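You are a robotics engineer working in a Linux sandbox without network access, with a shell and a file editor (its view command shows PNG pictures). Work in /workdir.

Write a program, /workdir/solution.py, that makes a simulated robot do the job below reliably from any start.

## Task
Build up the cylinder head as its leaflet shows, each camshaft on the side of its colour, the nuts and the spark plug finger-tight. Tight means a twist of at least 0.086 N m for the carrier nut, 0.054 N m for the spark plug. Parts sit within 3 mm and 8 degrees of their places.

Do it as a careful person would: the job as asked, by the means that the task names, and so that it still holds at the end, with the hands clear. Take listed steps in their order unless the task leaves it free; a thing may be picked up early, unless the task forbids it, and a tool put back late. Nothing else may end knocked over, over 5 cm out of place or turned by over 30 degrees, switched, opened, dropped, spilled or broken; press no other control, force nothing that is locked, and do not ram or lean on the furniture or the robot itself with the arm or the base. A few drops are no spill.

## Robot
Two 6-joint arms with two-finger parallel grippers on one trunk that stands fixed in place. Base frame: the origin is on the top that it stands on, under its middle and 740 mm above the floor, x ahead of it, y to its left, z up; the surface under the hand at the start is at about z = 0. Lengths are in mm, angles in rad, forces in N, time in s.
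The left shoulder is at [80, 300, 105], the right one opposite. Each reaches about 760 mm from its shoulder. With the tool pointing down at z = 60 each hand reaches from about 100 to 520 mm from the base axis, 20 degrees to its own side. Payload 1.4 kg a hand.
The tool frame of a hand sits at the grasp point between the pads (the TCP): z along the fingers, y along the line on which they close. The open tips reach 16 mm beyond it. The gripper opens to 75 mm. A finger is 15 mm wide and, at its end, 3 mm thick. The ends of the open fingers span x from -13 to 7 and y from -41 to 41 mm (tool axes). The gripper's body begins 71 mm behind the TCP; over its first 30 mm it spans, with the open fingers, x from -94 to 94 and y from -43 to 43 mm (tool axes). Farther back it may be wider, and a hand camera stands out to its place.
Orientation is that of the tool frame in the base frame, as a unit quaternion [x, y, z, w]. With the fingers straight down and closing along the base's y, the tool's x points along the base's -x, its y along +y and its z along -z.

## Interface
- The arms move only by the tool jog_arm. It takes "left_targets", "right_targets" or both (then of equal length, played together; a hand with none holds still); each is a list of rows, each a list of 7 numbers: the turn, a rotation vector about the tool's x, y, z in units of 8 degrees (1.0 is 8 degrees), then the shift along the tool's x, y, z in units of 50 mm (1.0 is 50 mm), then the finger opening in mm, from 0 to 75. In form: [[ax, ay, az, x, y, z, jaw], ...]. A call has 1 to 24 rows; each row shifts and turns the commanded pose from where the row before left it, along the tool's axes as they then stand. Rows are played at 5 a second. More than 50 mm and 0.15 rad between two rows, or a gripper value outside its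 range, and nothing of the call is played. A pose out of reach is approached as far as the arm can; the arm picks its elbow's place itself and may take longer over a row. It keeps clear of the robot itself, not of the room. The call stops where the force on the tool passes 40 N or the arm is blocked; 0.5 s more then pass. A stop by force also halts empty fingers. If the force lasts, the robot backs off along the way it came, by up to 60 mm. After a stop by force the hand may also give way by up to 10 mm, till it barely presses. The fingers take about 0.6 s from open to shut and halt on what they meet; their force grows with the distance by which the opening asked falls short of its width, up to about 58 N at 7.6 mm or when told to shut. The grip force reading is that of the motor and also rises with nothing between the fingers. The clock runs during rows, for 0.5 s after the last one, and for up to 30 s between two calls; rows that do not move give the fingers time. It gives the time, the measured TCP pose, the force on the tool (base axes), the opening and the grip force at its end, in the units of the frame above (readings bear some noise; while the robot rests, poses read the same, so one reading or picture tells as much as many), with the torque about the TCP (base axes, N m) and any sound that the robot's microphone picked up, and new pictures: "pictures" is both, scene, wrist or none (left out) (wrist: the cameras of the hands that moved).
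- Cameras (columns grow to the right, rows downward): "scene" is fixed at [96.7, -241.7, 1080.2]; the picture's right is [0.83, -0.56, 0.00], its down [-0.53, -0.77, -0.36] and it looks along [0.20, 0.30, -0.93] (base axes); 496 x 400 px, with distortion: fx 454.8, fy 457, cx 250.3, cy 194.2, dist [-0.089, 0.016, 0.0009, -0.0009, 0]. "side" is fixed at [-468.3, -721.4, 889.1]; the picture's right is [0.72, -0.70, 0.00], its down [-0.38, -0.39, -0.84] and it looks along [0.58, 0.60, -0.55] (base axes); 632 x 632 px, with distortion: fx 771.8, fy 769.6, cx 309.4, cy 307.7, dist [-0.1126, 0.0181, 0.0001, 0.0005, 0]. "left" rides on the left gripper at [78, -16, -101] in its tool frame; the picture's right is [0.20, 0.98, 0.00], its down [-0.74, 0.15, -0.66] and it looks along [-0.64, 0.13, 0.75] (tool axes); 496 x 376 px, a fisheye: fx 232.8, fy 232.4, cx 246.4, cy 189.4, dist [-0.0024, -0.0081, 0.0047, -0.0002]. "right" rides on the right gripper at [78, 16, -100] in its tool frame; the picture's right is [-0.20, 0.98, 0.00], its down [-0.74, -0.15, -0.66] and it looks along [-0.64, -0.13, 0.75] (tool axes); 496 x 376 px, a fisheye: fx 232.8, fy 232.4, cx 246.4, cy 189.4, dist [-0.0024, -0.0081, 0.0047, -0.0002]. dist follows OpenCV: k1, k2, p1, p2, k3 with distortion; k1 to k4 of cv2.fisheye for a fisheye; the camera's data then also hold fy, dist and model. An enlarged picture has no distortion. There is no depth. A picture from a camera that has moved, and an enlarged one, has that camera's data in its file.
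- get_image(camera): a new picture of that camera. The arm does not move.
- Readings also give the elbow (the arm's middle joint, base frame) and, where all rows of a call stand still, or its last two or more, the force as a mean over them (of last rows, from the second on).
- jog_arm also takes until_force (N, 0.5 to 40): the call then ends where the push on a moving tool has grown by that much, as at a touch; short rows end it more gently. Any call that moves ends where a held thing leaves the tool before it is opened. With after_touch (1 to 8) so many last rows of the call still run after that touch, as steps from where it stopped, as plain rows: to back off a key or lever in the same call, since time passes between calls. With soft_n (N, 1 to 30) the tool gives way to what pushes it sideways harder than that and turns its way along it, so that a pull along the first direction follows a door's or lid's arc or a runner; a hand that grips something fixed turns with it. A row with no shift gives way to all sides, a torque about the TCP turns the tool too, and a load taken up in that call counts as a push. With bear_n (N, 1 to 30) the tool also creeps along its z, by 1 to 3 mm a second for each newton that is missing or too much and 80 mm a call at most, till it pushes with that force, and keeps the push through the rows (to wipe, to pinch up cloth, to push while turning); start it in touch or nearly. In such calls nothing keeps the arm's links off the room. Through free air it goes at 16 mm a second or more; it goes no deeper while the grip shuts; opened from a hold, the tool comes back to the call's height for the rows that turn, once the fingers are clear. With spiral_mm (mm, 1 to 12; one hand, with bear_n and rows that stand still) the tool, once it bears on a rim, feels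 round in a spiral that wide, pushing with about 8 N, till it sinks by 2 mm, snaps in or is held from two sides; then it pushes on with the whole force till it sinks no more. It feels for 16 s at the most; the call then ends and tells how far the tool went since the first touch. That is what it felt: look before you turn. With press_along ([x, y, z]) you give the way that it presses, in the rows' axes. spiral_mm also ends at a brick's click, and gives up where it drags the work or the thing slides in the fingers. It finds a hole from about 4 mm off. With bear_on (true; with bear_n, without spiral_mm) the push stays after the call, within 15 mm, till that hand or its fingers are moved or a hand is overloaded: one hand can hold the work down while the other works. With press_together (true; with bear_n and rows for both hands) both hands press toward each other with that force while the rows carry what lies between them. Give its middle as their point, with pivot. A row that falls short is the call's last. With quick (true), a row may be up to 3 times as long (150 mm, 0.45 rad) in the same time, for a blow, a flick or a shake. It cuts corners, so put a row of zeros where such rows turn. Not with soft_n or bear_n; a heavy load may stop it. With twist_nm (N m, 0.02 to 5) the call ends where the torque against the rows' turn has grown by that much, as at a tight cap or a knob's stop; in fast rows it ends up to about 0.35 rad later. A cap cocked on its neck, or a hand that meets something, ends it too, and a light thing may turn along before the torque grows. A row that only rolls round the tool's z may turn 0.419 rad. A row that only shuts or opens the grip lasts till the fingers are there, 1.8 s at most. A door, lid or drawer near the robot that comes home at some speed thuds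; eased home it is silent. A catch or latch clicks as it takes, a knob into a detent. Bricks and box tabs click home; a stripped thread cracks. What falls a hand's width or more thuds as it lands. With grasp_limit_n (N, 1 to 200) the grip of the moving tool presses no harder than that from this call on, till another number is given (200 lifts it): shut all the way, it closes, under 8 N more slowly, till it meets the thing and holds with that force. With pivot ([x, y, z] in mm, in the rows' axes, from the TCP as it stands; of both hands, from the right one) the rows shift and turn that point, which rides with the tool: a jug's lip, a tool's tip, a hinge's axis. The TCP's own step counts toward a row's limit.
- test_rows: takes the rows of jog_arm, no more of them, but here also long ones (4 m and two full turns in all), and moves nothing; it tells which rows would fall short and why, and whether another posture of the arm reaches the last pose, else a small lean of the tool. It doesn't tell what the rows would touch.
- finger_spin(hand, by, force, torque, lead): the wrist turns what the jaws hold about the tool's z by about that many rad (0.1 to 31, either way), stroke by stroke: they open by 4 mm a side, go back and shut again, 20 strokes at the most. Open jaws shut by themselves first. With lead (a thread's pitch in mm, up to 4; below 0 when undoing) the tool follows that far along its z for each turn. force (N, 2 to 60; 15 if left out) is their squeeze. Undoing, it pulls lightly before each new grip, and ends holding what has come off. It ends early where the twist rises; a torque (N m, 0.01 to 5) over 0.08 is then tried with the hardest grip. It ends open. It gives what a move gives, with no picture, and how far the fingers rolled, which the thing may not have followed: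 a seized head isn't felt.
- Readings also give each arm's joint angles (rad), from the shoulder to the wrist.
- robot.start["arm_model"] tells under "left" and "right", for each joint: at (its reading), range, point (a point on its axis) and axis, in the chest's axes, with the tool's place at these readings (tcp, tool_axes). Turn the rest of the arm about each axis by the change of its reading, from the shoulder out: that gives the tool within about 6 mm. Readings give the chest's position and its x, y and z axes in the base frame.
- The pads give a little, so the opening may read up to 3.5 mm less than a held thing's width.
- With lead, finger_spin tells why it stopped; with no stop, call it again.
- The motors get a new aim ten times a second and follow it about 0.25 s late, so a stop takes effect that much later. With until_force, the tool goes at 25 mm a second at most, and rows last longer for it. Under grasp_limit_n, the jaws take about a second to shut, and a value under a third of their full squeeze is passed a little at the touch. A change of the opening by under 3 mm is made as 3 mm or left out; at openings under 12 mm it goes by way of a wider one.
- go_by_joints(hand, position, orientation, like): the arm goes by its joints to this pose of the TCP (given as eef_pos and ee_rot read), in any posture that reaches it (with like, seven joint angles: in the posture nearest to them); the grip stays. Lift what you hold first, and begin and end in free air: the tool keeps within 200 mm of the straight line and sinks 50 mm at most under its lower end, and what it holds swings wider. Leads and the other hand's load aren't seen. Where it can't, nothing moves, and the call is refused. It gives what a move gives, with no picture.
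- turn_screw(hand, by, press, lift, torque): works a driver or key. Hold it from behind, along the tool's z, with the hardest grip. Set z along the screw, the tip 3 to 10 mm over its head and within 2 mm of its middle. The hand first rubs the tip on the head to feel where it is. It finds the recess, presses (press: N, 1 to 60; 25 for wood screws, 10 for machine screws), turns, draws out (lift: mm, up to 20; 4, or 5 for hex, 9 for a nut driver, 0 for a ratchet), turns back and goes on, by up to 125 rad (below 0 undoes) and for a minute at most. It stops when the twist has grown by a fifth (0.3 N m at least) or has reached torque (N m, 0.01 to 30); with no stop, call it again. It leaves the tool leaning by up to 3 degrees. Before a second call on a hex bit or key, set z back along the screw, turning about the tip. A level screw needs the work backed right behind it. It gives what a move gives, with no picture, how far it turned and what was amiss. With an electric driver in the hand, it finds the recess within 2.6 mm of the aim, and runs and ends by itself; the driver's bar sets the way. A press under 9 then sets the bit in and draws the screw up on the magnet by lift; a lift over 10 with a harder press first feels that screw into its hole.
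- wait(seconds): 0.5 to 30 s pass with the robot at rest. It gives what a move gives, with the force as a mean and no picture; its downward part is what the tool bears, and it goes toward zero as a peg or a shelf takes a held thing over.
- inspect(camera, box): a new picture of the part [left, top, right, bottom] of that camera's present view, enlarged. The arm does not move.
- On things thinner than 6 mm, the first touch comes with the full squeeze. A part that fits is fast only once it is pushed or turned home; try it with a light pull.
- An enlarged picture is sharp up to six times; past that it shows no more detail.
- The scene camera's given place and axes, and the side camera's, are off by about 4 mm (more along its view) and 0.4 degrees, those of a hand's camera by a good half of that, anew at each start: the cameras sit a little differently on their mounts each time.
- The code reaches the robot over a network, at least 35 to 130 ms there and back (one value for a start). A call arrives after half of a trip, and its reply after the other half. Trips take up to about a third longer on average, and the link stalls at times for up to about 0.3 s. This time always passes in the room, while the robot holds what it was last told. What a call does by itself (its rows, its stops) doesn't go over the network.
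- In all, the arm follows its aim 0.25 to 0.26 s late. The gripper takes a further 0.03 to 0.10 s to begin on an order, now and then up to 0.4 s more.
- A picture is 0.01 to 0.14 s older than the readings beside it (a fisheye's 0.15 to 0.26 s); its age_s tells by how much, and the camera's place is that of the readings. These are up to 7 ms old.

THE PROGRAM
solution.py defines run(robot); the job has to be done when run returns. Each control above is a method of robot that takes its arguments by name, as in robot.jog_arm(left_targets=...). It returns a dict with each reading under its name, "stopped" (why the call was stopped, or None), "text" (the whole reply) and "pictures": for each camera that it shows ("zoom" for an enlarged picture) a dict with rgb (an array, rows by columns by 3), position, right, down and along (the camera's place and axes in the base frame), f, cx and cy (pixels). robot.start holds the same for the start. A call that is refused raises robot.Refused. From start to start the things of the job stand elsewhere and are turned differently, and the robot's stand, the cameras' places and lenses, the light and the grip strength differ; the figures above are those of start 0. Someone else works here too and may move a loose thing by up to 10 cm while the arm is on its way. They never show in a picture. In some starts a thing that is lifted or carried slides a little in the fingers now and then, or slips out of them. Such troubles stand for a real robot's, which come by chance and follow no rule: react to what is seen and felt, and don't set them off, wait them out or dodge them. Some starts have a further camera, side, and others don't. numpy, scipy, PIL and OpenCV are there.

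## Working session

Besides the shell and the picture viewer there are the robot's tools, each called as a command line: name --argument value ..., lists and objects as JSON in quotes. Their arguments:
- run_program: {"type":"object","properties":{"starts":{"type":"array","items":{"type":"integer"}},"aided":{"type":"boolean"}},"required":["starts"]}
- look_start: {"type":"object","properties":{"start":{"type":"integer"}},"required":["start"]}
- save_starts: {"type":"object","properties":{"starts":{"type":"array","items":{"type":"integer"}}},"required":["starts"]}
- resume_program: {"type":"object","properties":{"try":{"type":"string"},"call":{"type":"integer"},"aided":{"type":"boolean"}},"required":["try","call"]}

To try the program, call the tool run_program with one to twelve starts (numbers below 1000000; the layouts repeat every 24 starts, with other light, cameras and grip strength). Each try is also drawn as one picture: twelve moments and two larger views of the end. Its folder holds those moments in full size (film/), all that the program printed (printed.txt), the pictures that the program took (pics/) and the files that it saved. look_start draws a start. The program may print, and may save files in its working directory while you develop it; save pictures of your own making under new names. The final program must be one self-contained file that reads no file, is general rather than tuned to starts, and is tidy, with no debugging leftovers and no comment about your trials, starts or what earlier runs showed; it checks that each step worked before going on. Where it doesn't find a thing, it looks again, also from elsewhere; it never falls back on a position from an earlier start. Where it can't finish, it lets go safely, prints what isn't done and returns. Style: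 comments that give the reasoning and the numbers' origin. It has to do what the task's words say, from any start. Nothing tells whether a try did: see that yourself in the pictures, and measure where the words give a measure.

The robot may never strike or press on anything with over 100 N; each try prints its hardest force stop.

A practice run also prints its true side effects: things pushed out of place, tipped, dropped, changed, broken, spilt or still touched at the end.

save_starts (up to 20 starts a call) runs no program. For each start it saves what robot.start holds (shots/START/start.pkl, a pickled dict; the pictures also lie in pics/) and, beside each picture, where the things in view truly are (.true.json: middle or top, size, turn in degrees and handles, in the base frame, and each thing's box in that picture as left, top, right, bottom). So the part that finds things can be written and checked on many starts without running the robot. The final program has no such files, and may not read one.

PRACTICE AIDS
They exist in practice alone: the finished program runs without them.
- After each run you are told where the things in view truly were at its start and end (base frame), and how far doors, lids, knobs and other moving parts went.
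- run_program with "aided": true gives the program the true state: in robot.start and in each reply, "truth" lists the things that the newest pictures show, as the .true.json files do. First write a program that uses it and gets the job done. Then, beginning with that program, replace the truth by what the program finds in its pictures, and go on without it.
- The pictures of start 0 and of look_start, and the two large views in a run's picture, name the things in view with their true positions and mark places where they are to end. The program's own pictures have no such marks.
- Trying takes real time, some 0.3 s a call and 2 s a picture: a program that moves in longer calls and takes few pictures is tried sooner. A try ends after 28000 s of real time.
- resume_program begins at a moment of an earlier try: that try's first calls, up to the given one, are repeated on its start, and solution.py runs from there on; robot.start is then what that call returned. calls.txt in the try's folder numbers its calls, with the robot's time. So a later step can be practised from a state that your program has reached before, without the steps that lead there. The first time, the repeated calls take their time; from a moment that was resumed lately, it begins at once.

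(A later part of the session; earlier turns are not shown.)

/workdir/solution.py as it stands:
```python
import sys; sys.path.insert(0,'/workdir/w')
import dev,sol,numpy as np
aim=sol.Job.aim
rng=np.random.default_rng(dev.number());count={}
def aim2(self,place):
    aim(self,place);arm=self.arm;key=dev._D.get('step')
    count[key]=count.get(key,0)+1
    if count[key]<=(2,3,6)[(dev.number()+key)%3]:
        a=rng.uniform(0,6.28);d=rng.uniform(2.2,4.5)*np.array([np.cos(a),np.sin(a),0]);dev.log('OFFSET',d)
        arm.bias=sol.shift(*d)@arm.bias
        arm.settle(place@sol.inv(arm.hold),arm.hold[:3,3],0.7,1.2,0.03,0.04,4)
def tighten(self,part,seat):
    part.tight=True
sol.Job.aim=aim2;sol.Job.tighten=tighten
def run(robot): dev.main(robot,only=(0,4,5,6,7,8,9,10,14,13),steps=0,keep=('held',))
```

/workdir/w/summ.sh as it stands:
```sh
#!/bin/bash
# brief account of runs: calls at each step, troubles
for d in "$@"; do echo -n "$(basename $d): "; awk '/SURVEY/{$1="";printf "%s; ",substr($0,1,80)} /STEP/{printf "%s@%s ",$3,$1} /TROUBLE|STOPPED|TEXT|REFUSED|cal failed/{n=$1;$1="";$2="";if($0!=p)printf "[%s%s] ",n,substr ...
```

```bash
cd /workdir; cp w/final.py solution.py; ls runs | tail -20; w/summ.sh runs/047* 2>&1 | head -200
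```

```text
045_start46
045_start8
046_start36
046_start43
046_start48
046_start49
046_start50
046_start51
046_start52
046_start53
046_start54
046_start55
046_start56
046_start57
047_start43
047_start58
047_start59
047_start60
047_start61
047_start62
047_start43:  SURVEY 43 err [5. 6.] max 2 [' rest 0.60', 'stand 0.68'] missed []; 0@60 1@94 [137  the spark plug did not go in] 2@171 [203  the dowel did not go in] +3@263 4@325 [369  the camshaft did not go in] (relay) ++(relay) +5@600 6@633 7@671 8@722 [750  the nut did not go in] 9@784 (relay) +++ FINAL {'blue inlet camshaft': (3,), 'red exhaust camshaft': (4,)} END ok
047_start58:  SURVEY 58 err [0. 3.] max 6 ['stand 0.60', ' rest 0.68'] missed []; 0@58 [95  the tappet did not go in] 1@133 2@173 3@201 [236  the dowel did not go in] 4@265 5@306 [346  the camshaft did not go in] +6@397 [459  the carrier did not go in] 7@481 +8@551 9@591  FINAL {'blue inlet camshaft': (4,), 'red exhaust camshaft': (3,)} END ok
047_start59:  SURVEY 59 err [5. 5.] max 2 [' rest 0.55', 'stand 0.68'] missed []; 0@59 1@98 [123  the fingers landed on something by the spa] 2@186 [225  the dowel did not go in] ++3@291 ++4@368 5@490 6@530 [583  the carrier did not go in] +7@628 ++8@712 9@750  FINAL {'blue inlet camshaft': (5,), 'red exhaust camshaft': (4,)} END ok
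047_start60:  SURVEY 60 err [ 8. -3.] max 3 [' rest 0.55', 'stand 0.66'] missed []; 0@59 1@102 [137  the spark plug did not go in] ++2@193 [243  the dowel did not go in] 3@261 ++4@341 (relay) 5@615 6@686 [715  the carrier did not go in] [716  the head is not made out] 7@742 [783  the carrier did not go in] 8@808 9@838  FINAL {'blue inlet camshaft': (1,), 'red exhaust camshaft': (4,)} END ok
047_start61:  SURVEY 61 err [-0. -3.] max 2 [' rest 0.62', 'stand 0.74'] missed []; 0@57 [94  the tappet did not go in] (relay) 1@150 [235  the spark plug did not go in] +[263  the head is not made out] ++++++++++[313  the spark plug did not go in] +2@355 3@400 [438  the dowel did not go in] 4@456 5@497 (relay) (relay) (relay) [643  the camshaft did not go in] ++6@780 [821  the carrier did not go in] 7@849 +8@901 [929  the nut did not go in] 9@948 [1008  the nut is not where it was] ++[1095  the fingers landed on something by the nut] [1141  the nut did not go in] [1142  the head is not made out] +[1164  heard: thud] [1179  the nut is not where it was] ++[1288  the nut did not go in] + FINAL {'blue inlet camshaft': (5,), 'red exhaust camshaft': (6,)} END ok
047_start62:  SURVEY 62 err [5. 2.] max 4 [' rest 0.55', 'stand 0.70'] missed []; 0@96 1@131 2@182 [221  the dowel did not go in] ++3@297 4@329 [342  stopped in row 8 (left hand): the held thi] [342  the left arm was stopped: stopped in row 8] (relay) [363  stopped in row 14 (left hand): the held th] [363  the left arm was stopped: stopped in row 1] (relay) (relay) (relay) [465  stopped in row 5 (left hand): the held thi] [465  the left arm was stopped: stopped in row 5] 5@510 6@566 [631  the carrier did not go in] 7@663 [689  the right arm cannot reach along a line] (relay) 8@753 [784  the nut did not go in] ++9@848 ++ FINAL {'blue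 inlet camshaft': (2,), 'red exhaust camshaft': (4,)} END ok
```

```bash
cd /workdir; sed -n '/^.*929/,$p' runs/047_start61/log.txt | cut -c1-220 | head -220; wc -l src/*.py
```

```text
929 TROUBLE the nut did not go in
929  deliver seat 3.46 120.00 0.09
930    head 0.78 504 [0.43 -3.16 -0.18]
931    loose 0.80 0.80 [-0.03 -0.02 0.04 -0.01 -0.12 -0.01]
931    held 0.80 0.80 11.90 [0.04 -0.01 -0.07 -0.07 -0.2 -0.25] | T [-59. -56. 145.] off [1.1 0.1 -0.2] tilt 0/0
938    head 0.93 243 [-0.05 -0.36 -0.13]
938    aim [0.12 0.63 0.03] [-0.49 -0.2 -0.08]
940    head 0.93 238 [0.02 -0.08 0.16]
940    aim [0.21 0.07 0. ] [-0.67 -0.26 0.61]
940 OFFSET [0.94 2.2 0. ]
942     dip 0.40 [0.14 0.27 3.86] | T [-61. -53. 133.] off [-0.2 -1.2 -0.5] tilt 1/1
943     z -3.10 [0.1 1.52 -0.01] [3.4, -3.3, 2.4] | T [-61. -52. 129.] off [-0.1 -1.5 -0.6] tilt 0/0
944    unload [-1.49 1.11 -6.61 4.26 0.97 -0.21] [-0.34 5.31 -0.56 -0.99 3.03 0.11]
946    risen [0.57 0.21 16.26]
947    head 0.84 233 [0.43 -0.84 0.17]
948    part 0.91 [-0.36 -1.35 0.82] [-0.01 -0.1 0.83] | T [-61. -52. 129.] off [-0.5 -0.7 -0.6] tilt 0/0
948   confirm nut [0.42 -0.05 7.32] 0.07
948 SNAP clock 1466 real 975 cpu 231
948 STEP 9 nut
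948  fetch nut [509. 70. 6.] left grasp 3 4.47 9.05
951    part 0.85 [-0.73 -1.55 0.19] [-0.07 -0.01 -9.09] | T [145. -7. 6.] off [1.2 2. 0.1] tilt 0/0
951  fetch nut [508. 69. 6.] right grasp 4 4.60 17.57
959    part 0.80 [-0.04 3.49 -1.39] [-0.12 0.04 -0.99] | T [145. -7. 6.] off [1.3 -1.5 1.7] tilt 0/0
962    part 0.84 [-0.54 0.29 0.49] [0. 0.06 -1.76] | T [145. -7. 6.] off [1.8 -1.8 -0.2] tilt 0/0
967    grasp [0.35 0.85 0.66] gap 11.90 58.80
968    load [0. 0. 0. 0. 0. 0.]
969    loose 0.92 0.92 [0.28 -0.06 -0.07 -0.1 -0.1 0.01]
969    held 0.92 0.83 11.90 [-0.2 -0.22 -0.01 -1.47 0.34 -1.73] | T [143. -8. 16.] off [1.1 -2.2 -0.6] tilt 1/1
969  deliver seat 12.07 30.00 0.09
972    head 0.72 351 [0.25 -2.17 0.16]
973    loose 0.92 0.92 [-0.01 -0. 0. -0.01 -0.19 0.01]
973    held 0.92 0.90 11.90 [-0. 0.18 -0.14 0.82 0.01 0.95] | T [61. 50. 140.] off [-0.1 0.3 -0.6] tilt 2/2
984    head 0.93 14 [-0.19 0.03 -0.3 ]
984    aim [0.31 -0.3 1.49] [-0.19 -0.95 1.45]
984 OFFSET [-3.57 -0.73 0. ]
989     dip 0.40 [0.58 0.83 5.22] | T [66. 54. 135.] off [4.5 1.2 0.2] tilt 1/0
990     z -3.10 [1.37 1.89 5.58] [2.4, 2.1, 2.0] | T [66. 55. 135.] off [3.7 1.2 -0.2] tilt 2/1
991     z -6.60 [4.99 6.44 2.47] [1.4, 3.1, 2.5] | T [70. 60. 132.] off [4.2 1.8 -0.1] tilt 3/2
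992     z -10.10 [4.48 8.06 1.43] [4.0, 3.5, 3.2] | T [70. 61. 131.] off [4.7 1.2 -0. ] tilt 3/3
993    unload [-2.37 -15.82 1.64 -1.99 -4.31 1.79] [0.23 8.14 -5.74 -1.9 -0.78 0.12]
995    risen [-0.97 0.15 15.69]
996    head 0.57 142 [0.68 0.43 0.9 ]
997    part 0.34 [-17.66 -7.85 -5.58] [0.37 0.09 -11.25] | T [-61. -52. 129.] off [-110.1 -99.9 3.4] tilt 0/2
1000    head 0.75 535 [-0.52 -1.89 -0.05]
1001    head 0.72 190 [0.1 0.47 0.16]
1002    part 0.31 [2.03 1.03 0.93] [0.18 -0.02 30.28] | T [-61. -52. 129.] off [-129.8 -108.7 -3.1] tilt 0/2
1006    head 0.77 502 [-0.14 0.37 0.72]
1007    head 0.62 216 [-1. -0.67 0.69]
1008    part 0.40 [10.09 7.69 6.52] [0.04 0.01 12.67] | T [183. 52. 6.] off [106.1 -11.4 -131.7] tilt 180/2
1008 TROUBLE the nut is not where it was
1017  look left [473. 164. 11.] 40.15
1020  look left [365. 78. 136.] 27.64
1020  found nut  [545. 131. 6.] 0.58
1020  fetch nut [545. 131. 6.] left grasp 2 2.67 6.85
1023    part 0.34 [-0.04 -0.82 0.19] [0.02 -0.02 -9.35] | T [183. 52. 6.] off [3. -0.5 -0. ] tilt 180/0
1023 TROUBLE the nut is not where it was
1027  look left [365. 78. 136.] 12.07
1027  faint nut  [546. 131. 6.] 0.59
1030  look left [477. 11. 11.] 10.55
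1030  faint nut  [546. 131. 6.] 0.59
1030  faint nut  [489. -235. 6.] 0.35
1030  faint nut  [283. -236. 6.] 0.35
1030  faint nut  [303. -236. 6.] 0.34
1030  faint nut  [297. -236. 6.] 0.34
1030  faint nut  [236. -236. 6.] 0.34
1030  faint nut  [269. -236. 6.] 0.33
1030  faint nut  [248. -236. 6.] 0.33
1030  faint nut  [225. -236. 6.] 0.32
1033  look left [364. 237. 11.] 8.30
1033  faint nut  [546. 131. 6.] 0.59
1033  faint nut  [489. -235. 6.] 0.35
1033  faint nut  [283. -236. 6.] 0.35
1033  faint nut  [303. -236. 6.] 0.34
1033  faint nut  [297. -236. 6.] 0.34
1033  faint nut  [236. -236. 6.] 0.34
1033  faint nut  [269. -236. 6.] 0.33
1033  faint nut  [248. -236. 6.] 0.33
1033  faint nut  [225. -236. 6.] 0.32
1036  look left [451. -31. 11.] 5.12
1036  faint nut  [546. 131. 6.] 0.59
1036  faint nut  [489. -235. 6.] 0.35
1036  faint nut  [283. -236. 6.] 0.35
1036  faint nut  [303. -236. 6.] 0.34
1036  faint nut  [297. -236. 6.] 0.34
1036  faint nut  [236. -236. 6.] 0.34
1036  faint nut  [269. -236. 6.] 0.33
1036  faint nut  [248. -236. 6.] 0.33
1036  faint nut  [225. -236. 6.] 0.32
1039  look left [484. 318. 10.] 4.41
1039  faint nut  [546. 131. 6.] 0.59
1039  faint nut  [489. -235. 6.] 0.35
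1039  faint nut  [283. -236. 6.] 0.35
1039  faint nut  [303. -236. 6.] 0.34
1039  faint nut  [297. -236. 6.] 0.34
1039  faint nut  [236. -236. 6.] 0.34
1039  faint nut  [269. -236. 6.] 0.33
1039  faint nut  [248. -236. 6.] 0.33
1039  faint nut  [225. -236. 6.] 0.32
1042  look left [205. 57. 11.] 4.19
1042  found nut  [546. 131. 6.] 0.59
1042  spare nut  [489. -235. 6.] 0.35
1042  spare nut  [283. -236. 6.] 0.35
1042  spare nut  [303. -236. 6.] 0.34
1042  spare nut  [297. -236. 6.] 0.34
1042  spare nut  [236. -236. 6.] 0.34
1042  spare nut  [269. -236. 6.] 0.33
1042  spare nut  [248. -236. 6.] 0.33
1042  spare nut  [225. -236. 6.] 0.32
1042  fetch nut [546. 131. 6.] left grasp 2 4.22 8.41
1045    part 0.34 [-1.04 -0.11 0.51] [0.01 -0.02 -12.01] | T [183. 52. 6.] off [2.9 -1. -0.3] tilt 180/0
1045 TROUBLE the nut is not where it was
1049  look left [605. -202. 11.] 3.02
1052  look left [365. 78. 136.] 2.86
1052  faint nut  [546. 135. 6.] 0.37
1055  look left [325. -163. 11.] 2.60
1055  faint nut  [546. 135. 6.] 0.37
1058  look left [504. 118. 11.] 2.21
1058  faint nut  [442. -235. 6.] 0.39
1058  faint nut  [434. -235. 6.] 0.39
1058  faint nut  [546. 135. 6.] 0.37
1058  faint nut  [473. -236. 6.] 0.35
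1061  look left [224. 331. 11.] 2.05
1061  faint nut  [442. -235. 6.] 0.39
1061  faint nut  [434. -235. 6.] 0.39
1061  faint nut  [546. 135. 6.] 0.37
1061  faint nut  [473. -236. 6.] 0.35
1064  look left [617. 338. 10.] 1.83
1064  faint nut  [442. -235. 6.] 0.39
1064  faint nut  [434. -235. 6.] 0.39
1064  faint nut  [546. 135. 6.] 0.37
1064  faint nut  [473. -236. 6.] 0.35
1075  faint nut  [442. -235. 6.] 0.39
1075  faint nut  [434. -235. 6.] 0.39
1075  faint nut  [546. 135. 6.] 0.37
1075  faint nut  [473. -236. 6.] 0.35
1079  look left [405. -188. 11.] 0.75
1079  faint nut  [442. -235. 6.] 0.39
1079  faint nut  [434. -235. 6.] 0.39
1079  faint nut  [546. 135. 6.] 0.37
1079  faint nut  [473. -236. 6.] 0.35
1079  fetch nut [519. -1. 6.] left grasp 4 4.72 10.02
1083    part 0.76 [1.6 -0.1 1.43] [0.07 -0.06 3.16] | T [155. -79. 6.] off [-1. -0.2 -1.1] tilt 0/0
1085    part 0.86 [-0.85 -1.69 0.39] [-0.02 0.01 1.72] | T [155. -79. 6.] off [-0.1 1.5 -0. ] tilt 0/0
1095 TROUBLE the fingers landed on something by the nut
1096  fetch nut [520. -3. 6.] left grasp 4 4.29 9.60
1100    part 0.75 [-1.28 -0.91 0.7 ] [-0.02 -0.04 0.73] | T [155. -79. 6.] off [1.2 2.4 -0.3] tilt 0/0
1103    part 0.81 [0.23 0.38 -0.18] [-0.03 0.02 0.59] | T [155. -79. 6.] off [0.9 2. 0.6] tilt 0/0
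1111    grasp [-0.24 0.61 1.09] gap 11.90 58.90
1112    load [0. 0. 0. 0. 0. 0.]
1113    loose 0.90 0.89 [0.71 0.09 -0.18 0.01 -0.4 -0.15]
1113    held 0.90 0.88 11.90 [-0.11 0.09 0.05 0.51 -0.19 0.57] | T [155. -79. 19.] off [0.8 1.5 -0.1] tilt 0/0
1113  deliver seat 4.56 120.00 0.10
1117    head 0.57 312 [0.38 -1.13 0.38]
1118    loose 0.88 0.90 [0.68 0.08 -0.18 0.01 -0.33 -0.12]
1118    held 0.88 0.89 11.90 [-0.08 0.01 0.2 -0.22 -0.04 -0.27] | T [68. 46. 152.] off [-0.7 1.7 -1.4] tilt 1/1
1127    head 0.95 20 [-0.54 0.5 -0.18]
1127    aim [0.72 -0.26 -0.26] [0.2 0.15 -1.31]
1133    head 1.00 15 [-0.38 -0. -0.05]
1133    aim [0.08 -0.07 -0.2 ] [-0.55 -0.53 1.01]
1133 OFFSET [-4.26 -0.2 0. ]
1138     dip 0.40 [0.28 -0.45 6.2 ] | T [67. 53. 135.] off [5.8 1.5 -0.8] tilt 1/1
1139     z -3.10 [0.98 -0.11 6.42] [0.2, -1.7, 3.1] | T [67. 53. 135.] off [5.2 1.1 -1. ] tilt 1/1
1140     z -6.60 [1.35 -0.09 6.35] [-0.5, -1.1, 7.4] | T [67. 53. 135.] off [4.8 1.1 -1. ] tilt 1/1
1141 TROUBLE the nut did not go in
1141  deliver seat 4.89 120.00 0.10
1142    head 0.55 354 [2.86 -0.74 0.54]
1142 TROUBLE the head is not made out
1142  deliver seat 5.05 60.00 0.03
1143    head 0.54 351 [3.25 -0.74 0.48]
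1143 TROUBLE the head is not made out
1143  deliver seat 5.63 60.00 0.03
1144    head 0.55 356 [2.96 -0.77 0.67]
1145    loose 0.88 0.88 [0.61 0.07 -0.16 0.02 -0.31 -0.13]
1145    held 0.88 0.87 11.90 [-0.07 0.01 0.21 -0.33 -0.06 -0.41] | T [66. 52. 143.] off [1.6 0.8 -1.6] tilt 0/1
1151    head 0.19 21 [0. -0.37 0.36]
1152    head 0.61 344 [1.79 3.68 -1.25]
1152    aim [-1.44 -3.56 1.16] [-0.56 0. -0.52]
1154    head 0.88 16 [-0.55 -0.42 -0.08]
1154    aim [0.79 0.43 1.03] [0.11 -0.24 0.93]
1156    head 0.86 14 [-0. 0.1 -0.13]
1156    aim [-0.23 -0.1 0.41] [-0.41 0.33 1.75]
1156 OFFSET [-0.28 3.29 0. ]
1159     dip 0.40 [0.71 -0.52 5.55] | T [63. 47. 135.] off [1.8 -4.1 -0.1] tilt 1/1
1160     z -3.10 [7.34 -1.67 5.82] [2.9, -0.4, 3.5] | T [69. 46. 135.] off [1.4 -4. -0.4] tilt 2/2
1161     z -6.60 [7.83 -2.72 2.74] [0.2, -0.7, 0.6] | T [70. 45. 132.] off [1.9 -3.9 -0.3] tilt 2/2
1162     z -10.10 [7.67 -2.97 -1.16] [1.2, 0.2, 1.1] | T [70. 45. 128.] off [2.1 -3.7 -0.4] tilt 2/2
1163    unload [4.48 -15.49 1.83 -0.84 -3.5 -0.59] [1.28 -0.22 1.1 1.44 2.46 0.34]
1164 TEXT heard: thud
1165    risen [0.6 -0.72 10.25]
1166    head 0.34 290 [0.26 -0.66 1.04]
1167    head 0.61 369 [2.22 -2.09 1.46]
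1168    part 0.25 [-0.46 2.2 -0.56] [-0.03 0.48 -2.82] | T [183. 52. 6.] off [112. -2.8 -124. ] tilt 180/3
1172    head 0.66 335 [0.59 0.88 0.93]
1173    head 0.59 194 [0.04 0.03 0.18]
1174    part 0.19 [-8.5 -2.31 -6.1 ] [0.02 0.19 15.45] | T [-61. -52. 129.] off [-123.9 -102.3 4.6] tilt 0/3
1177    head 0.66 514 [1.74 1.83 0.93]
1178    head 0.78 322 [-0.21 -0.23 -0.59]
1179    part 0.17 [-10.71 7.36 -7.43] [0.02 0.22 27.91] | T [-61. -52. 129.] off [-121.7 -111.9 5.9] tilt 0/3
1179 TROUBLE the nut is not where it was
1183  look left [473. 164. 11.] 20.25
1183  faint nut  [442. -235. 6.] 0.39
1183  faint nut  [434. -235. 6.] 0.39
1183  faint nut  [546. 135. 6.] 0.37
1183  faint nut  [473. -236. 6.] 0.35
1186  look left [365. 78. 136.] 13.61
1186  found nut  [545. 131. 6.] 0.58
1186  found nut  [442. -235. 6.] 0.39
1186  spare nut  [473. -236. 6.] 0.35
1186  fetch nut [545. 131. 6.] left grasp 2 5.70 10.86
1189    part 0.33 [-0.97 -0.39 0.53] [0. -0.04 -13.99] | T [183. 52. 6.] off [3.1 -1.1 -0.4] tilt 180/0
1189 TROUBLE the nut is not where it was
1193  look left [365. 78. 136.] 6.10
1193  faint nut  [544. 132. 6.] 0.60
1193  faint nut  [481. -233. 6.] 0.39
1196  look left [477. 11. 11.] 5.00
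1196  faint nut  [544. 132. 6.] 0.60
1196  faint nut  [481. -233. 6.] 0.39
1199  look left [384. 238. 11.] 4.08
1199  faint nut  [544. 132. 6.] 0.60
1199  faint nut  [542. 134. 6.] 0.51
    23 src/00_head.py
    73 src/10_geometry.py
   158 src/20_shape.py
   204 src/25_models.py
   240 src/30_view.py
   334 src/40_arm.py
   133 src/45_space.py
    55 src/50_calibrate.py
   148 src/55_kinds.py
   218 src/60_survey.py
   139 src/65_world.py
   264 src/70_plan.py
   122 src/75_closeup.py
   626 src/80_job.py
  2737 total
```

```bash
cd /workdir; cat src/80_job.py
```

```text
# ---------------------------------------------------------------------------
# The job.
# ---------------------------------------------------------------------------
# The leaflet's steps in their order: kind, colour, and the seat in the head's frame.
STEPS = ([(TAPPET, None, shift(a * VALVE_X, b * VALVE_Y, 62.0)) for a in (1, -1) for b in SIGNS]
         + [(PLUG, None, shift(z=62.2))]
         + [(DOWEL, None, shift(0, b * WALL_Y, 87.0)) for b in SIGNS]
         + [(CAMSHAFT, "blue", shift(VALVE_X, 0, WALL_TOP)), (CAMSHAFT, "red", shift(-VALVE_X, 0, WALL_TOP))]
         + [(CARRIER, None, shift(0, b * WALL_Y, WALL_TOP)) for b in SIGNS]
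         + [(NUT, None, shift(a * STUD_X, b * WALL_Y, 116.0)) for a, b in ((1, -1), (-1, 1), (1, 1), (-1, -1))])
TUCKED = np.array([0, -0.2, 1.3, 1.45, 0, 0])     # the hand is 300 mm up, over everything on the bench
PARKED = np.array([2.1, 0.2, 1.2, 1.3, 0, 0])     # the left arm, behind the bench and out of the cameras' way
# A thread counts as tight once it takes this much more twist (N m) than it did running free: over
# both 0.086 and 0.054, and under the 0.2 at which the fingers slip on the plug's insulator.
TIGHT_TWIST = 0.12
FREE_TWIST = 0.08                                 # what the wrist's own friction reads as
TRIES = 30


class Job:
    def __init__(self, robot):
        self.robot = robot
        self.arms = [Arm(robot, name) for name in ("left", "right")]
        self.arm = None                           # the one that is out; the other one is parked
        self.eye, self.world = None, None
        self.done, self.attempt = [], None        # the steps, and the tool's pose for the move in hand
        self.trouble = None                       # what last went wrong

    # -- getting about -----------------------------------------------------------------------
    def swing(self, arm, outward):
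        """Between the parking place and the tucked pose, high over the bench."""
        side = np.array([1 if arm.name == "left" else -1, 1, 1, 1, 1, 1])
        aside = side * np.r_[1.7, TUCKED[1:]]
        marks = [aside, TUCKED] if outward else [np.r_[arm.q[0], TUCKED[1:]], aside, side * PARKED]
        arm.follow(joint_lines(arm, [arm.q] + marks, 38.0))

    def park(self):
        arm = self.arm
        if arm:
            arm.bias = np.eye(4)
            arm.follow(route(arm, np.r_[arm.q[0], TUCKED[1:]], self.world.space()))
            self.swing(arm, False)
            self.arm = None

    def use(self, arm):
        if arm is not self.arm:
            self.park()
            self.arm = arm
            self.swing(arm, True)
        if not arm.calibrated:
            self.calibrate()

    def go(self, T):
        arm = self.arm
        arm.bias = np.eye(4)
        q = leant(arm, T)
        if q is None:
            raise Trouble(f"the {arm.name} arm does not reach so far")
        arm.follow(route(arm, q, self.world.space()))

    def rise(self, by, learn=0):
        """Up and away, as far as the arm can."""
        arm = self.arm
        if abs(apply(arm.pose, TIPS)[2] + by / 2 - arm.base[2]) < 30 and (arm.part or abs(arm.pose[2, 1]) < 0.07):
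            return arm.heave(by)
        for height in np.arange(by, 0, -4.0):
            goal = raised(arm, arm.pose, height, empty=not arm.part)
            if goal is not None and arm.line(goal):
                return arm.move(goal, 8.0, learn)

    # -- getting to know the place -----------------------------------------------------------
    def begin(self):
        for arm in self.arms:
            # A hand may start right beside the head, so it first goes straight up.
            start = arm.pose
            arm.follow([q for z in range(15, 130, 15) if (q := lifted(arm, start, z)) is not None] or [arm.q])
            arm.anchor()
            self.swing(arm, False)
        fixed = [FixedCamera(self.robot, name) for name in ("scene", "side") if name in self.robot.start["pictures"]]
        for eye in fixed + self.arms + fixed:
            if eye in self.arms:
                self.swing(eye, True)
            head = spot_head(eye)
            if eye in self.arms:
                self.swing(eye, False)
            if head is not None:
                break
        else:
            raise Impasse("no camera shows the cylinder head")
        self.eye = eye if eye in fixed else fixed[0]
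        self.world = World(Bench(head, spot_leaflet(self.eye, head)), self.arms)
        self.overview()
        # The bare head shows its edges best, so the right arm is calibrated now if it may be wanted.
        for arm in self.arms[::-1]:
            if arm.reach(head[:3, 3]) < 600:
                self.persist(lambda: self.use(arm) or True, 1)
        self.find(lambda: not any(map(self.world.lacks, KINDS)), 12)

    def calibrate(self):
        """Look at the head from poses that differ in the wrist's roll and pitch, and in the arm's reach."""
        arm, world, head = self.arm, self.world, self.world.head
        azimuth, reach = arm.azimuth(head[:3, 3]), arm.reach(head[:3, 3])
        sightings, mounted = [], False
        for other in self.arms:                   # the fixed camera's error is the same for both
            if other.calibrated:
                arm.foot = arm.base + (other.foot - other.base) * (1, 1, 0)
        # Two spare poses stand in for views that fail.
        for roll, lean, back, z in ((0, 0.15, 60, 168), (1.2, 0.15, 0, 168), (-1.0, 0.15, 50, 168), (0, 0.6, 130, 135),
                                    (0, -0.1, -10, 200), (0.5, 0.3, 90, 180), (-0.5, 0.3, 90, 180)):
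            if len(sightings) == 5:
                break
            try:
                self.go(tool_down(arm.around(azimuth, np.clip(reach - back, 190, 450), z), azimuth + roll, lean))
                mounted = mounted or find_mount(arm)
                view = arm.look(apply(head, HEAD_MIDDLE), 105 if sightings else 125)
            except Trouble:
                log(" cal failed", __import__("sys").exc_info()[1].args[0])  # DEV
                continue
            view.screens += world.landmark(bare=True)[1]
            support, seen = sight_head(view, arm.pose, head, len(sightings))
            show(view, [(HEAD, seen)], f"cal {support:.2f}")  # DEV
            log(" cal", arm.name, mounted, support, to_step(inv(head) @ seen) * [1, 1, 1, 57, 57, 57])  # DEV
            if support > 0.7:
                sightings.append((arm.sagged(arm.q), inv(view.camera) @ seen))
                solve_offsets(arm, sightings, head)
        if len(sightings) < 3:
            raise Trouble(f"the {arm.name} hand's camera does not make out the head")
        arm.calibrated = True
        log(" offsets", arm.offsets * 1e3, "foot", arm.foot - arm.base)  # DEV

    def overview(self):
        """Survey the bench with the fixed camera, the arms out of its way."""
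        self.park()
        views = [self.eye.look(middle, 150) for middle in tiles(self.eye, self.world.places[::2], 150)]
        for view in filter(None, views):
            view.screens = [arm.limbs() for arm in self.arms]
        self.world.survey(list(filter(None, views)))

    def vantages(self, places, chances):
        """Poses from which a hand's camera sees some places, as (worth, arm, joints), the best first."""
        found, space, screens = [], self.world.space(), self.world.screens()
        for arm, out, aside, roll in itertools.product(self.arms, (230, 320, 410, 500), (-0.3, 0, 0.3),
                                                       (0, -0.8, 0.8, -1.5, 1.5)):
            azimuth = arm.azimuth(places.mean(axis=0)) + aside
            q = leant(arm, tool_down(arm.around(azimuth, out, 160), azimuth + roll, 0.1))
            if q is None or abs(out - arm.reach(places.mean(axis=0))) > 300:
                continue
            T = arm.pose_at(q)
            camera = T @ arm.mount
            seen = in_sight(self.robot, arm.name, camera, places, 25)
            if seen.any() and space.clearance(hand_solids(arm, 75), T) > 18:
                seen &= unhidden(screens + [(hand_shape(round(arm.gap)), T)], camera[:3, 3], places, 6.0)
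                worth = chances[seen] @ np.minimum(300 / norm(places[seen] - camera[:3, 3]), 1)
                found.append((worth * (1 - 0.03 * abs(roll)) * (1 if arm is self.arms[0] else 0.5), arm, q))
        return sorted(found, key=lambda f: -f[0])

    def find(self, found, looks):
        """Look about until something is found: where it most likely is, and each time from elsewhere."""
        used = []
        for count in range(looks):
            if found():
                break
            if count % 12 == 6 and self.done:
                self.overview()
                continue
            places, chances = self.world.likeliest()
            for _, arm, q in [v for v in self.vantages(places, chances)
                              if all(np.abs(v[2] - other).max() > 0.2 for other in used)][:3]:
                used.append(q)
                try:
                    self.use(arm)
                    self.go(arm.pose_at(q))
                    # A long thing is often cut off by the border of the closer picture.
                    wide = any(self.world.lacks(kind) for kind in KINDS if kind.long)
                    views = [arm.look(places.mean(axis=0), radius) for radius in (115, 200)[:1 + wide]]
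                except Trouble:
                    continue
                log(" look", arm.name, places.mean(axis=0).round(), chances.sum())  # DEV
                known = list(self.world.parts)
                self.world.survey(views)
                # From afar, any long edge may pass for a part that lies askew.
                for part in [p for p in self.world.parts if p not in known and p.kind.long and self.world.lost]:
                    with suppress(Trouble):
                        self.pinpoint(part, 14)
                show(views[-1], [(p.kind.outline, p.pose) for p in self.world.parts], "find")  # DEV
                break
            self.world.discount(places)
        return found()

    # -- close looks -------------------------------------------------------------------------
    def register(self, point=None, radius=105, bare=False):
        """Look at the head, and take it that the hand is off by as much as the head seems to be.

        Without a point it looks at all of the head that is in view, and allows for a larger error.
        """
        arm, head, wide = self.arm, self.world.head, point is None
        shape, screens = self.world.landmark(bare)
        if wide:
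            points = apply(head, HEAD.points)
            points = points[in_sight(self.robot, arm.name, arm.camera, points, 20)]
            if len(points) < 50:
                raise Trouble("the head is not in view")
            point = points.mean(axis=0)
        view = arm.look(point, radius)
        view.screens += screens
        if wide:
            support, seen = search(view, shape, [head], 6,
                                   lambda T: doubt(T, [3, 3, 3, 0.01, 0.01, 0.01], shift(*point)),
                                   apply(inv(head), point), False, 2)[0]
        else:
            seen = fit(view, shape, head, doubt(head, [1, 1, 1, 0.003, 0.003, 0.003], arm.pose), NARROWING[1:])
            support = view.support(shape, seen)[0]
        show(view, [(shape, seen)], f"head {support:.2f}")  # DEV
        log("   head", support, view.support(shape, seen)[1], apply(head @ inv(seen), point) - point)  # DEV
        if support > 0.55:
            arm.bias = head @ inv(seen) @ arm.bias
        elif wide:
            raise Trouble("the head is not made out")
        else:
            self.register()

    def examine(self, part, reach, seat=None):
        """Measure where a part is. Tells whether it was made out."""
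        arm, kind, before = self.arm, part.kind, part.pose
        view = arm.look(part.middle, kind.radius + reach + 5)
        view.screens += self.world.screens(part)
        on_head = self.world.on_head(part.middle)
        support, seen = locate(view, kind, before, reach, part.askew, on_head)
        show(view, [(kind.shape, seen), (kind.shape, before)][:1], f"part {support:.2f}", kind.name, before)  # DEV
        log("   part", support, apply(seen, kind.middle) - part.middle, to_step(inv(before) @ seen)[3:] / DEG, true(kind, seen))  # DEV
        if support < kind.least:
            return False
        part.pose = seen
        if kind is CAMSHAFT:
            return True
        if seat is not None:
            # A picture hardly tells how far off a part is, but it is on the seat's axis.
            eye = view.camera[:3, 3]
            ray = part.middle - eye
            slide = ray * (ray[:2] @ (seat[:2, 3] - eye[:2]) / (ray[:2] @ ray[:2]) - 1)
            if norm(slide) < 7:
                part.pose = shift(*slide) @ part.pose
        elif not (on_head or part.askew and (abs(seen[2, 0]) > 2.5 * DEG or part.middle[2] > 16)):
            # It stands at a known height; what seems otherwise is the arm's error.
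            fix = shift(z=(kind.middle if part.askew else apply(before, kind.middle))[2] - part.middle[2])
            arm.bias, part.pose = fix @ arm.bias, fix @ part.pose
        return True

    def miss(self, part):
        self.world.lose(part)
        raise Trouble(f"the {part.kind.name} is not where it was")

    def pinpoint(self, part, reach):
        """Measure a part that is to be handled. One that is not there is struck off."""
        if not self.examine(part, reach):
            self.miss(part)

    def confirm(self, part, seat, there=True):
        """Measure how a part lies on the head; if that is unclear, from two other sides too."""
        arm = self.arm
        for turn in (0, 0.9, -0.9):
            with suppress(Trouble):
                if turn or not there:
                    self.go(tool_down((*part.middle[:2], 172), arm.azimuth(part.middle) + turn, 0.15))
                    self.register()
                self.register(part.middle, 75)
                if self.examine(part, 5, seat):
                    part.checked = True
                    log("  confirm", part.kind.name, offset(part, seat)[0], offset(part, seat)[1] / DEG)  # DEV
                    return
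        self.miss(part)

    def check_hold(self, fresh=False):
        """Make sure that the part is in the fingers, and measure how; it may have slid."""
        arm = self.arm
        if arm.gap >= 4:
            support, hold, as_was = locate_held(arm)
            log("   held", support, as_was, arm.gap, to_step(shift(z=-10) @ hold @ inv(arm.hold) @ shift(z=10)) * [1, 1, 1, 57, 57, 57], true(arm.part.kind, arm.pose @ hold))  # DEV
            # The first measure, against the plain table, is the better one unless it clearly fails.
            if support > arm.part.kind.least and (fresh or support > as_was + 0.1):
                arm.hold = hold
        if arm.gap < 4:
            raise Trouble(f"the {arm.part.kind.name} has slipped out")

    # -- handling ----------------------------------------------------------------------------
< truncated lines 288-346 >
...elf.check_hold(fresh=True)

    def gauge(self, hole):
        """A picture leaves open by 3 mm how far off the plug's end is; a touch on the rim of its hole tells."""
        arm = self.arm
        # The rim is from 5.3 to 12.8 mm out. The plug's tip, which meets it, stands 0.8 mm proud of the thread.
        rim = shift(*9 * unit(np.cross(EZ, hole[:3, 3] - arm.camera[:3, 3])) + 0.8 * EZ) @ hole
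        arm.move(shift(z=7) @ rim @ inv(arm.hold), 6.0)
        self.register(hole[:3, 3], 62)
        arm.heave(-11 - (arm.pose @ arm.hold - rim)[2, 3])
        # The push bends the arm, and may tip the plug in the fingers.
        self.register(hole[:3, 3], 62)
        self.check_hold()
        plug = arm.pose @ arm.hold
        ray = unit(plug[:3, 3] - arm.camera[:3, 3])
        # The touch is good to 0.4 mm in height, the picture to 2 mm in depth; a flat ray lets the touch tell less.
        slide = (rim - plug)[2, 3] * ray[2] / (ray[2] ** 2 + (0.4 / 2) ** 2)
        log("   gauge2", (rim - plug)[2, 3], slide, ray, true(PLUG, plug), true(PLUG, shift(*slide * ray) @ plug))  # DEV
        if abs(slide) < 8:
            arm.hold = inv(arm.pose) @ shift(*slide * ray) @ plug
        arm.heave(5)

    def aim(self, place):
        """Bring the held part to a pose just over the head, by what the camera sees of the head."""
        arm, kind = self.arm, self.arm.part.kind
        goal, point = place @ inv(arm.hold), arm.hold[:3, 3]
        turn = 0.35 * DEG if kind.long else 2 * DEG             # 0.4 mm at a carrier's stud holes
        arm.move(shift(z=2) @ goal, 6.0)
        for _ in range(4):
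            arm.settle(goal, point, 0.35, 1.2, 1.0 * DEG, turn, 10)
            self.register(place[:3, 3] - 8 * EZ, max(62, kind.radius + 10), bare=True)
            error = arm.error(goal, point)
            log("   aim", error[:3], error[3:] / DEG)  # DEV
            if norm(error[:2]) < 0.5 and abs(error[5]) < 1.3 * turn:
                break

    def lower(self, place, start, enough):
        """Let the held part down from start mm over a pose. Tells whether it came to within enough of it."""
        arm = self.arm
        goal, point = place @ inv(arm.hold), arm.hold[:3, 3]
        for z in np.arange(start - 3.5, -20, -3.5):
            arm.move(shift(z=z) @ goal, 6.0, 0)
            height = -arm.error(goal, point)[2]
            log("    z", z, -arm.error(goal, point)[:3], arm.reply[arm.name + "_ft_force"], true(arm.part.kind, arm.pose @ arm.hold))  # DEV
            # The arm gives 2 mm to the newton: 3 mm is a touch, 11 mm a push that a chamfer turns aside.
            if height - z > (3.0 if height < enough else 11.0):
                break
        return height < enough

    def let_go(self, opening):
        arm, part = self.arm, self.arm.part
        part.pose = arm.pose @ arm.hold
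        log("   unload", (arm.centre - arm.unloaded[0]) * 1e3, (arm.width - arm.unloaded[1]) * 1e3)  # DEV
        arm.unload()
        self.world.parts.append(part)
        arm.release(opening)
        before = apply(arm.pose, TIPS)  # DEV
        self.rise(overhead(part.kind, part.pose, arm.pose) + 3)
        log("   risen", apply(arm.pose, TIPS) - before)  # DEV

    def set_down(self, place, opening, rack=None):
        """Lay the held part on the table, in the camshafts' rest or back where it came from."""
        arm, part = self.arm, self.arm.part
        high = 16.0 if rack or part.kind is PLUG else 8.0     # over the V-blocks, or the stand's boss
        self.go(shift(z=high + 14) @ place @ inv(arm.hold))
        if rack:
            place = inv(rack.pose) @ place
            self.examine(rack, 14)                # if the shaft hides it, it is taken to be where it was
            place = rack.pose @ place
        self.check_hold()
        above = shift(z=high) @ place @ inv(arm.hold)
        arm.move(above, 6.0)
        arm.settle(above, arm.hold[:3, 3], 1.2, 3.0, 1.5 * DEG, 1.5 * DEG)
        self.lower(place, high, 4.0)
        self.let_go(opening)
        part.pose = place
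        if part.kind is CARRIER:                  # one that was let go on an edge has fallen flat
            part.pose = place @ rolled(-carrier_roll(place))
            part.pose[2, 3] += 9 - part.middle[2]
        if arm is not self.arms[0]:               # it would be in the left arm's way
            self.park()

    def deliver(self, seat):
        """Put the held part into its seat or, failing that, down where it can be taken better."""
        arm, part, kind = self.arm, self.arm.part, self.arm.part.kind
        part.pose = arm.pose @ arm.hold if kind is not CAMSHAFT else part.pose
        plan = Plan(self.world, self.arms, part, seat)
        # A nut that is held by its corners (by its flats the gap reads 12 mm) would tip as it met the stud.
        steady = part.misses < 5 and not (kind is NUT and arm.gap > 12.7)
        station = plan.delivery(arm, Grasp(inv(arm.hold), arm.gap + 1.5), steady)
        log(" deliver", "seat" if station.site is plan.goal else station.place[:3, 3].round(), station.cost, station.stroke / DEG, camshaft_roll(station.place) / DEG)  # DEV
        self.attempt = station.place @ inv(arm.hold)
        if station.site is not plan.goal:
            return self.set_down(station.place, station.opening, station.site.rack)
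        place = shift(z=-plan.end * (not kind.thread)) @ station.place
        start = kind.entry + 2.5 - (place[2, 3] - seat[2, 3])
        if norm((arm.pose @ arm.hold)[:3, 3] - place[:3, 3]) > start + 20:
            self.go(shift(z=start + 20) @ place @ inv(arm.hold))
        # The picture is least sure along its line of sight, so later tries are spread that way.
        along = unit((place[:3, 3] - arm.camera[:3, 3]) * (1, 1, 0))
        place = shift(*along * (0, 0, 0.7, -0.7, 0, 1.3, -1.3)[part.misses % 7]) @ place
        self.register()
        self.check_hold()
        if kind is PLUG:
            self.gauge(shift(z=kind.entry - plan.end) @ place)
        self.aim(shift(z=start) @ place)
        arm.heave(start - 7 - (arm.pose @ arm.hold - place)[2, 3])
        log("    dip", start - 7, (arm.pose @ arm.hold - place)[:3, 3], true(kind, arm.pose @ arm.hold))  # DEV
        if not self.lower(place, start - 7, kind.drop) and not kind.thread:
            self.check_hold()                     # if it has slid just now, it only seems too high
        # A nut that gets well below the thread's start has gone down beside the stud.
        if not (-2.8 if kind is NUT else -np.inf) < (arm.pose @ arm.hold - place)[2, 3] < kind.drop:
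            arm.move(shift(z=start + 8) @ place @ inv(arm.hold), 6.0, 0)
            raise Trouble(f"the {kind.name} did not go in")
        if kind is CAMSHAFT:
            arm.move(shift(*seat[:3, :3] @ (-2.0, 0, -0.7)) @ arm.pose, 6.0, 0)
            log("    z side", -arm.error(place @ inv(arm.hold), arm.hold[:3, 3])[:3], true(kind, arm.pose @ arm.hold))  # DEV
        if station.stroke:
            # The thread only catches under a light push, and has to before the part is let go.
            self.turn(place, arm.hold, (-3.0, 0), (-3.4, station.stroke))
        self.let_go(station.opening)
        part.askew = kind is CAMSHAFT
        self.confirm(part, seat)

    def turn(self, place, hold, start, end, jaw=None):
        """Turn the hand about a part's axis, between two (height, clockwise angle) pairs."""
        arm = self.arm
        marks = np.linspace(start, end, int(abs(end[1] - start[1]) / (7.9 * DEG)) + 2)[1:]
        path = [arm.joints_for(place @ shift(z=z) @ rot_z(-angle) @ inv(hold), 0.01) for z, angle in marks]
        if any(q is None for q in path):
            raise Trouble("the wrist cannot make the stroke")
        arm.follow(path, 0.4 * (arm.gap > 17 and jaw is None), jaw)

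    def tighten(self, part, seat):
        """Screw a part home stroke by stroke, till it is down and resists."""
        station = Plan(self.world, self.arms, part, seat).screwing()
        arm, kind, place, stroke = station.arm, part.kind, station.place, station.stroke
        log(" tighten", arm.name, "grasp", kind.grasps.index(station.grasp), station.cost, stroke / DEG)  # DEV
        self.use(arm)
        travel, pitch = kind.thread
        hold, lead = inv(station.grasp.pose), pitch * stroke / (2 * np.pi)
        height = offset(part, seat)[0][2]
        arm.jaw = opening = station.opening + 2               # room for a nut's corners
        T = shift(z=height) @ place @ station.grasp.pose
        self.attempt, part.pose = T, shift(z=height) @ place
        self.go(shift(z=overhead(kind, part.pose, T) + 8) @ T)
        self.register()
        self.approach(part, station.grasp, 1.2)
        arm.move(T, 6.0, 0)
        twists, firm = [FREE_TWIST] * 3, False
        for count in range(int(2 * travel / lead) + 6):
            arm.settle(shift(z=height) @ place @ inv(hold), hold[:3, 3], 1.3, 1.3, 2 * DEG, 4 * DEG, 4)
            if count % 5 == 4:
                part.pose = shift(z=height) @ place
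                self.register(part.middle, 75)
                self.examine(part, 5, seat)
                log("  height", offset(part, seat)[0])  # DEV
                height = max(offset(part, seat)[0][2], 0.0)
            press = 3.0 if height > travel - pitch else 0.5
            # Near the end the stroke is made in short steps, to feel the twist rise before the jaws slip.
            marks = np.linspace((height - press, 0), (height - press - lead, stroke),
                                2 if height > lead + 0.7 else round(stroke / (15 * DEG)) + 1)
            for start, end in zip(marks, marks[1:]):
                self.turn(place, hold, start, end, jaw=0 if arm.jaw else None)
                twists.append(arm.reply[arm.name + "_moment"][2])
                log("    turn", count, height, end[1] / DEG, -arm.error(place @ shift(z=end[0]) @ rot_z(-end[1]) @ inv(hold), hold[:3, 3])[:3], "M", twists[-1], "gap", arm.gap)  # DEV
                # One reading is only good to 0.03 N m, so three are taken together.
                firm = np.mean(twists[-3:]) > min(np.median(twists), 1.5 * FREE_TWIST) + TIGHT_TWIST
                if firm:
                    break
            if arm.gap < 4:
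                raise Trouble(f"the fingers lost the {kind.name}")
            height = max(height - lead, 0.0)
            arm.release(opening)
            if firm:
                break
            self.turn(place, hold, (height, end[1]), (height, 0))
        part.pose = shift(z=height) @ place
        self.rise(overhead(kind, part.pose, arm.pose) + 3)
        self.confirm(part, seat)
        part.tight = firm and offset(part, seat)[0][2] < 1.2
        if not part.tight:
            raise Trouble(f"the {kind.name} did not screw home")

    def recover(self):
        """After a step has failed: note what the hand holds, get it into free air and know its command."""
        arm = self.arm
        if self.attempt is not None:
            self.world.failures.append(self.attempt)
        if arm is None:
            return
        if not arm.sure:
            self.rise(25)
            arm.anchor()
        if arm.part:
            arm.part.misses += 1
        if arm.part and arm.gap < 4:
            arm.part.pose = arm.pose @ arm.hold
            self.world.lose(arm.part)
            arm.unload()
        if not arm.part:
            if arm.jaw == 0:
                arm.release(max(arm.gap + 9, 20))
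            self.rise(25)

    # -- the steps ---------------------------------------------------------------------------
    def advance(self, kind, colour, seat):
        """Make the next move toward filling a seat. Tells whether it is filled."""
        world = self.world
        if self.arm and self.arm.part:
            return self.deliver(seat)
        # A part that has just gone missing is sought first, for it may lie in the way, or in the seat.
        if world.lost and not world.lost[-1].sought:
            self.find(lambda: not world.lacks(kind), 8)
            for part in world.lost:
                part.sought = True
        if not self.find(lambda: world.loose(kind, colour), 40):
            raise Impasse(f"no {kind.name} is to be found")
        part = min(world.loose(kind, colour),
                   key=lambda p: (not world.on_head(p.middle), p.tries // 3, norm(p.middle - seat[:3, 3])))
        away, angle = offset(part, seat)
        if not part.checked and world.on_head(part.middle) and norm(away[:2]) < 8:
            self.use(self.arms[0])
            self.confirm(part, seat, there=False)
        elif kind.thread and norm(away[:2]) < 3 and away[2] < kind.thread[0] + 2:
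            part.seated = part.tight
            if not part.tight:
                self.tighten(part, seat)
        # Of the 3 mm and 8 degrees that the task allows, some is left for the measure's own error.
        elif norm(away[:2]) < 2.4 and -3 < away[2] < 1.8 and angle < 5.5 * DEG:
            part.seated = True
        else:
            part.tries += 1
            self.fetch(part, seat)
        if part.seated:
            part.pose = seat @ shift(*away[:2]) if kind.long else seat
        return part.seated

    def persist(self, move, tries):
        """Make a move again and again, whatever goes wrong in it, till it tells that it is through."""
        for _ in range(tries):
            try:
                self.attempt = None
                if move():
                    return True
            except (Trouble, self.robot.Refused, np.linalg.LinAlgError) as trouble:
                log("TROUBLE", str(trouble))  # DEV
                self.trouble = str(trouble)
                with suppress(Trouble):
                    self.recover()
        return False

    def install(self, step):
        kind, colour, seat = step
        log("STEP", len(self.done), kind.name)  # DEV
        self.trouble = "it would not stay in its seat"
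        if not self.persist(lambda: self.advance(kind, colour, self.world.head @ seat), TRIES):
            raise Impasse(f"a {kind.name} could not be fitted ({self.trouble})")
        self.done.append(step)

    def leave(self):
        """Make the next move toward empty hands and parked arms. Tells whether they are."""
        arm = self.arm
        if arm and arm.part:
            self.set_down(arm.part.origin, arm.gap + 9)
        self.park()
        return True


def run(robot):
    job = Job(robot)
    try:
        job.begin()
        for step in STEPS:
            job.install(step)
    except Exception as reason:                   # whatever it is, the hands have to be cleared
        print(f"Stopped: {reason}.")
    if not job.persist(job.leave, 4):
        print(f"The arms could not be cleared away: {job.trouble}.")
    left = Counter(f"{colour or ''} {kind.name}".strip() for kind, colour, _ in STEPS[len(job.done):])
    print("Not done: " + ", ".join(f"{n} x {name}" for name, n in left.items()) if left else "The head is built up.")
```

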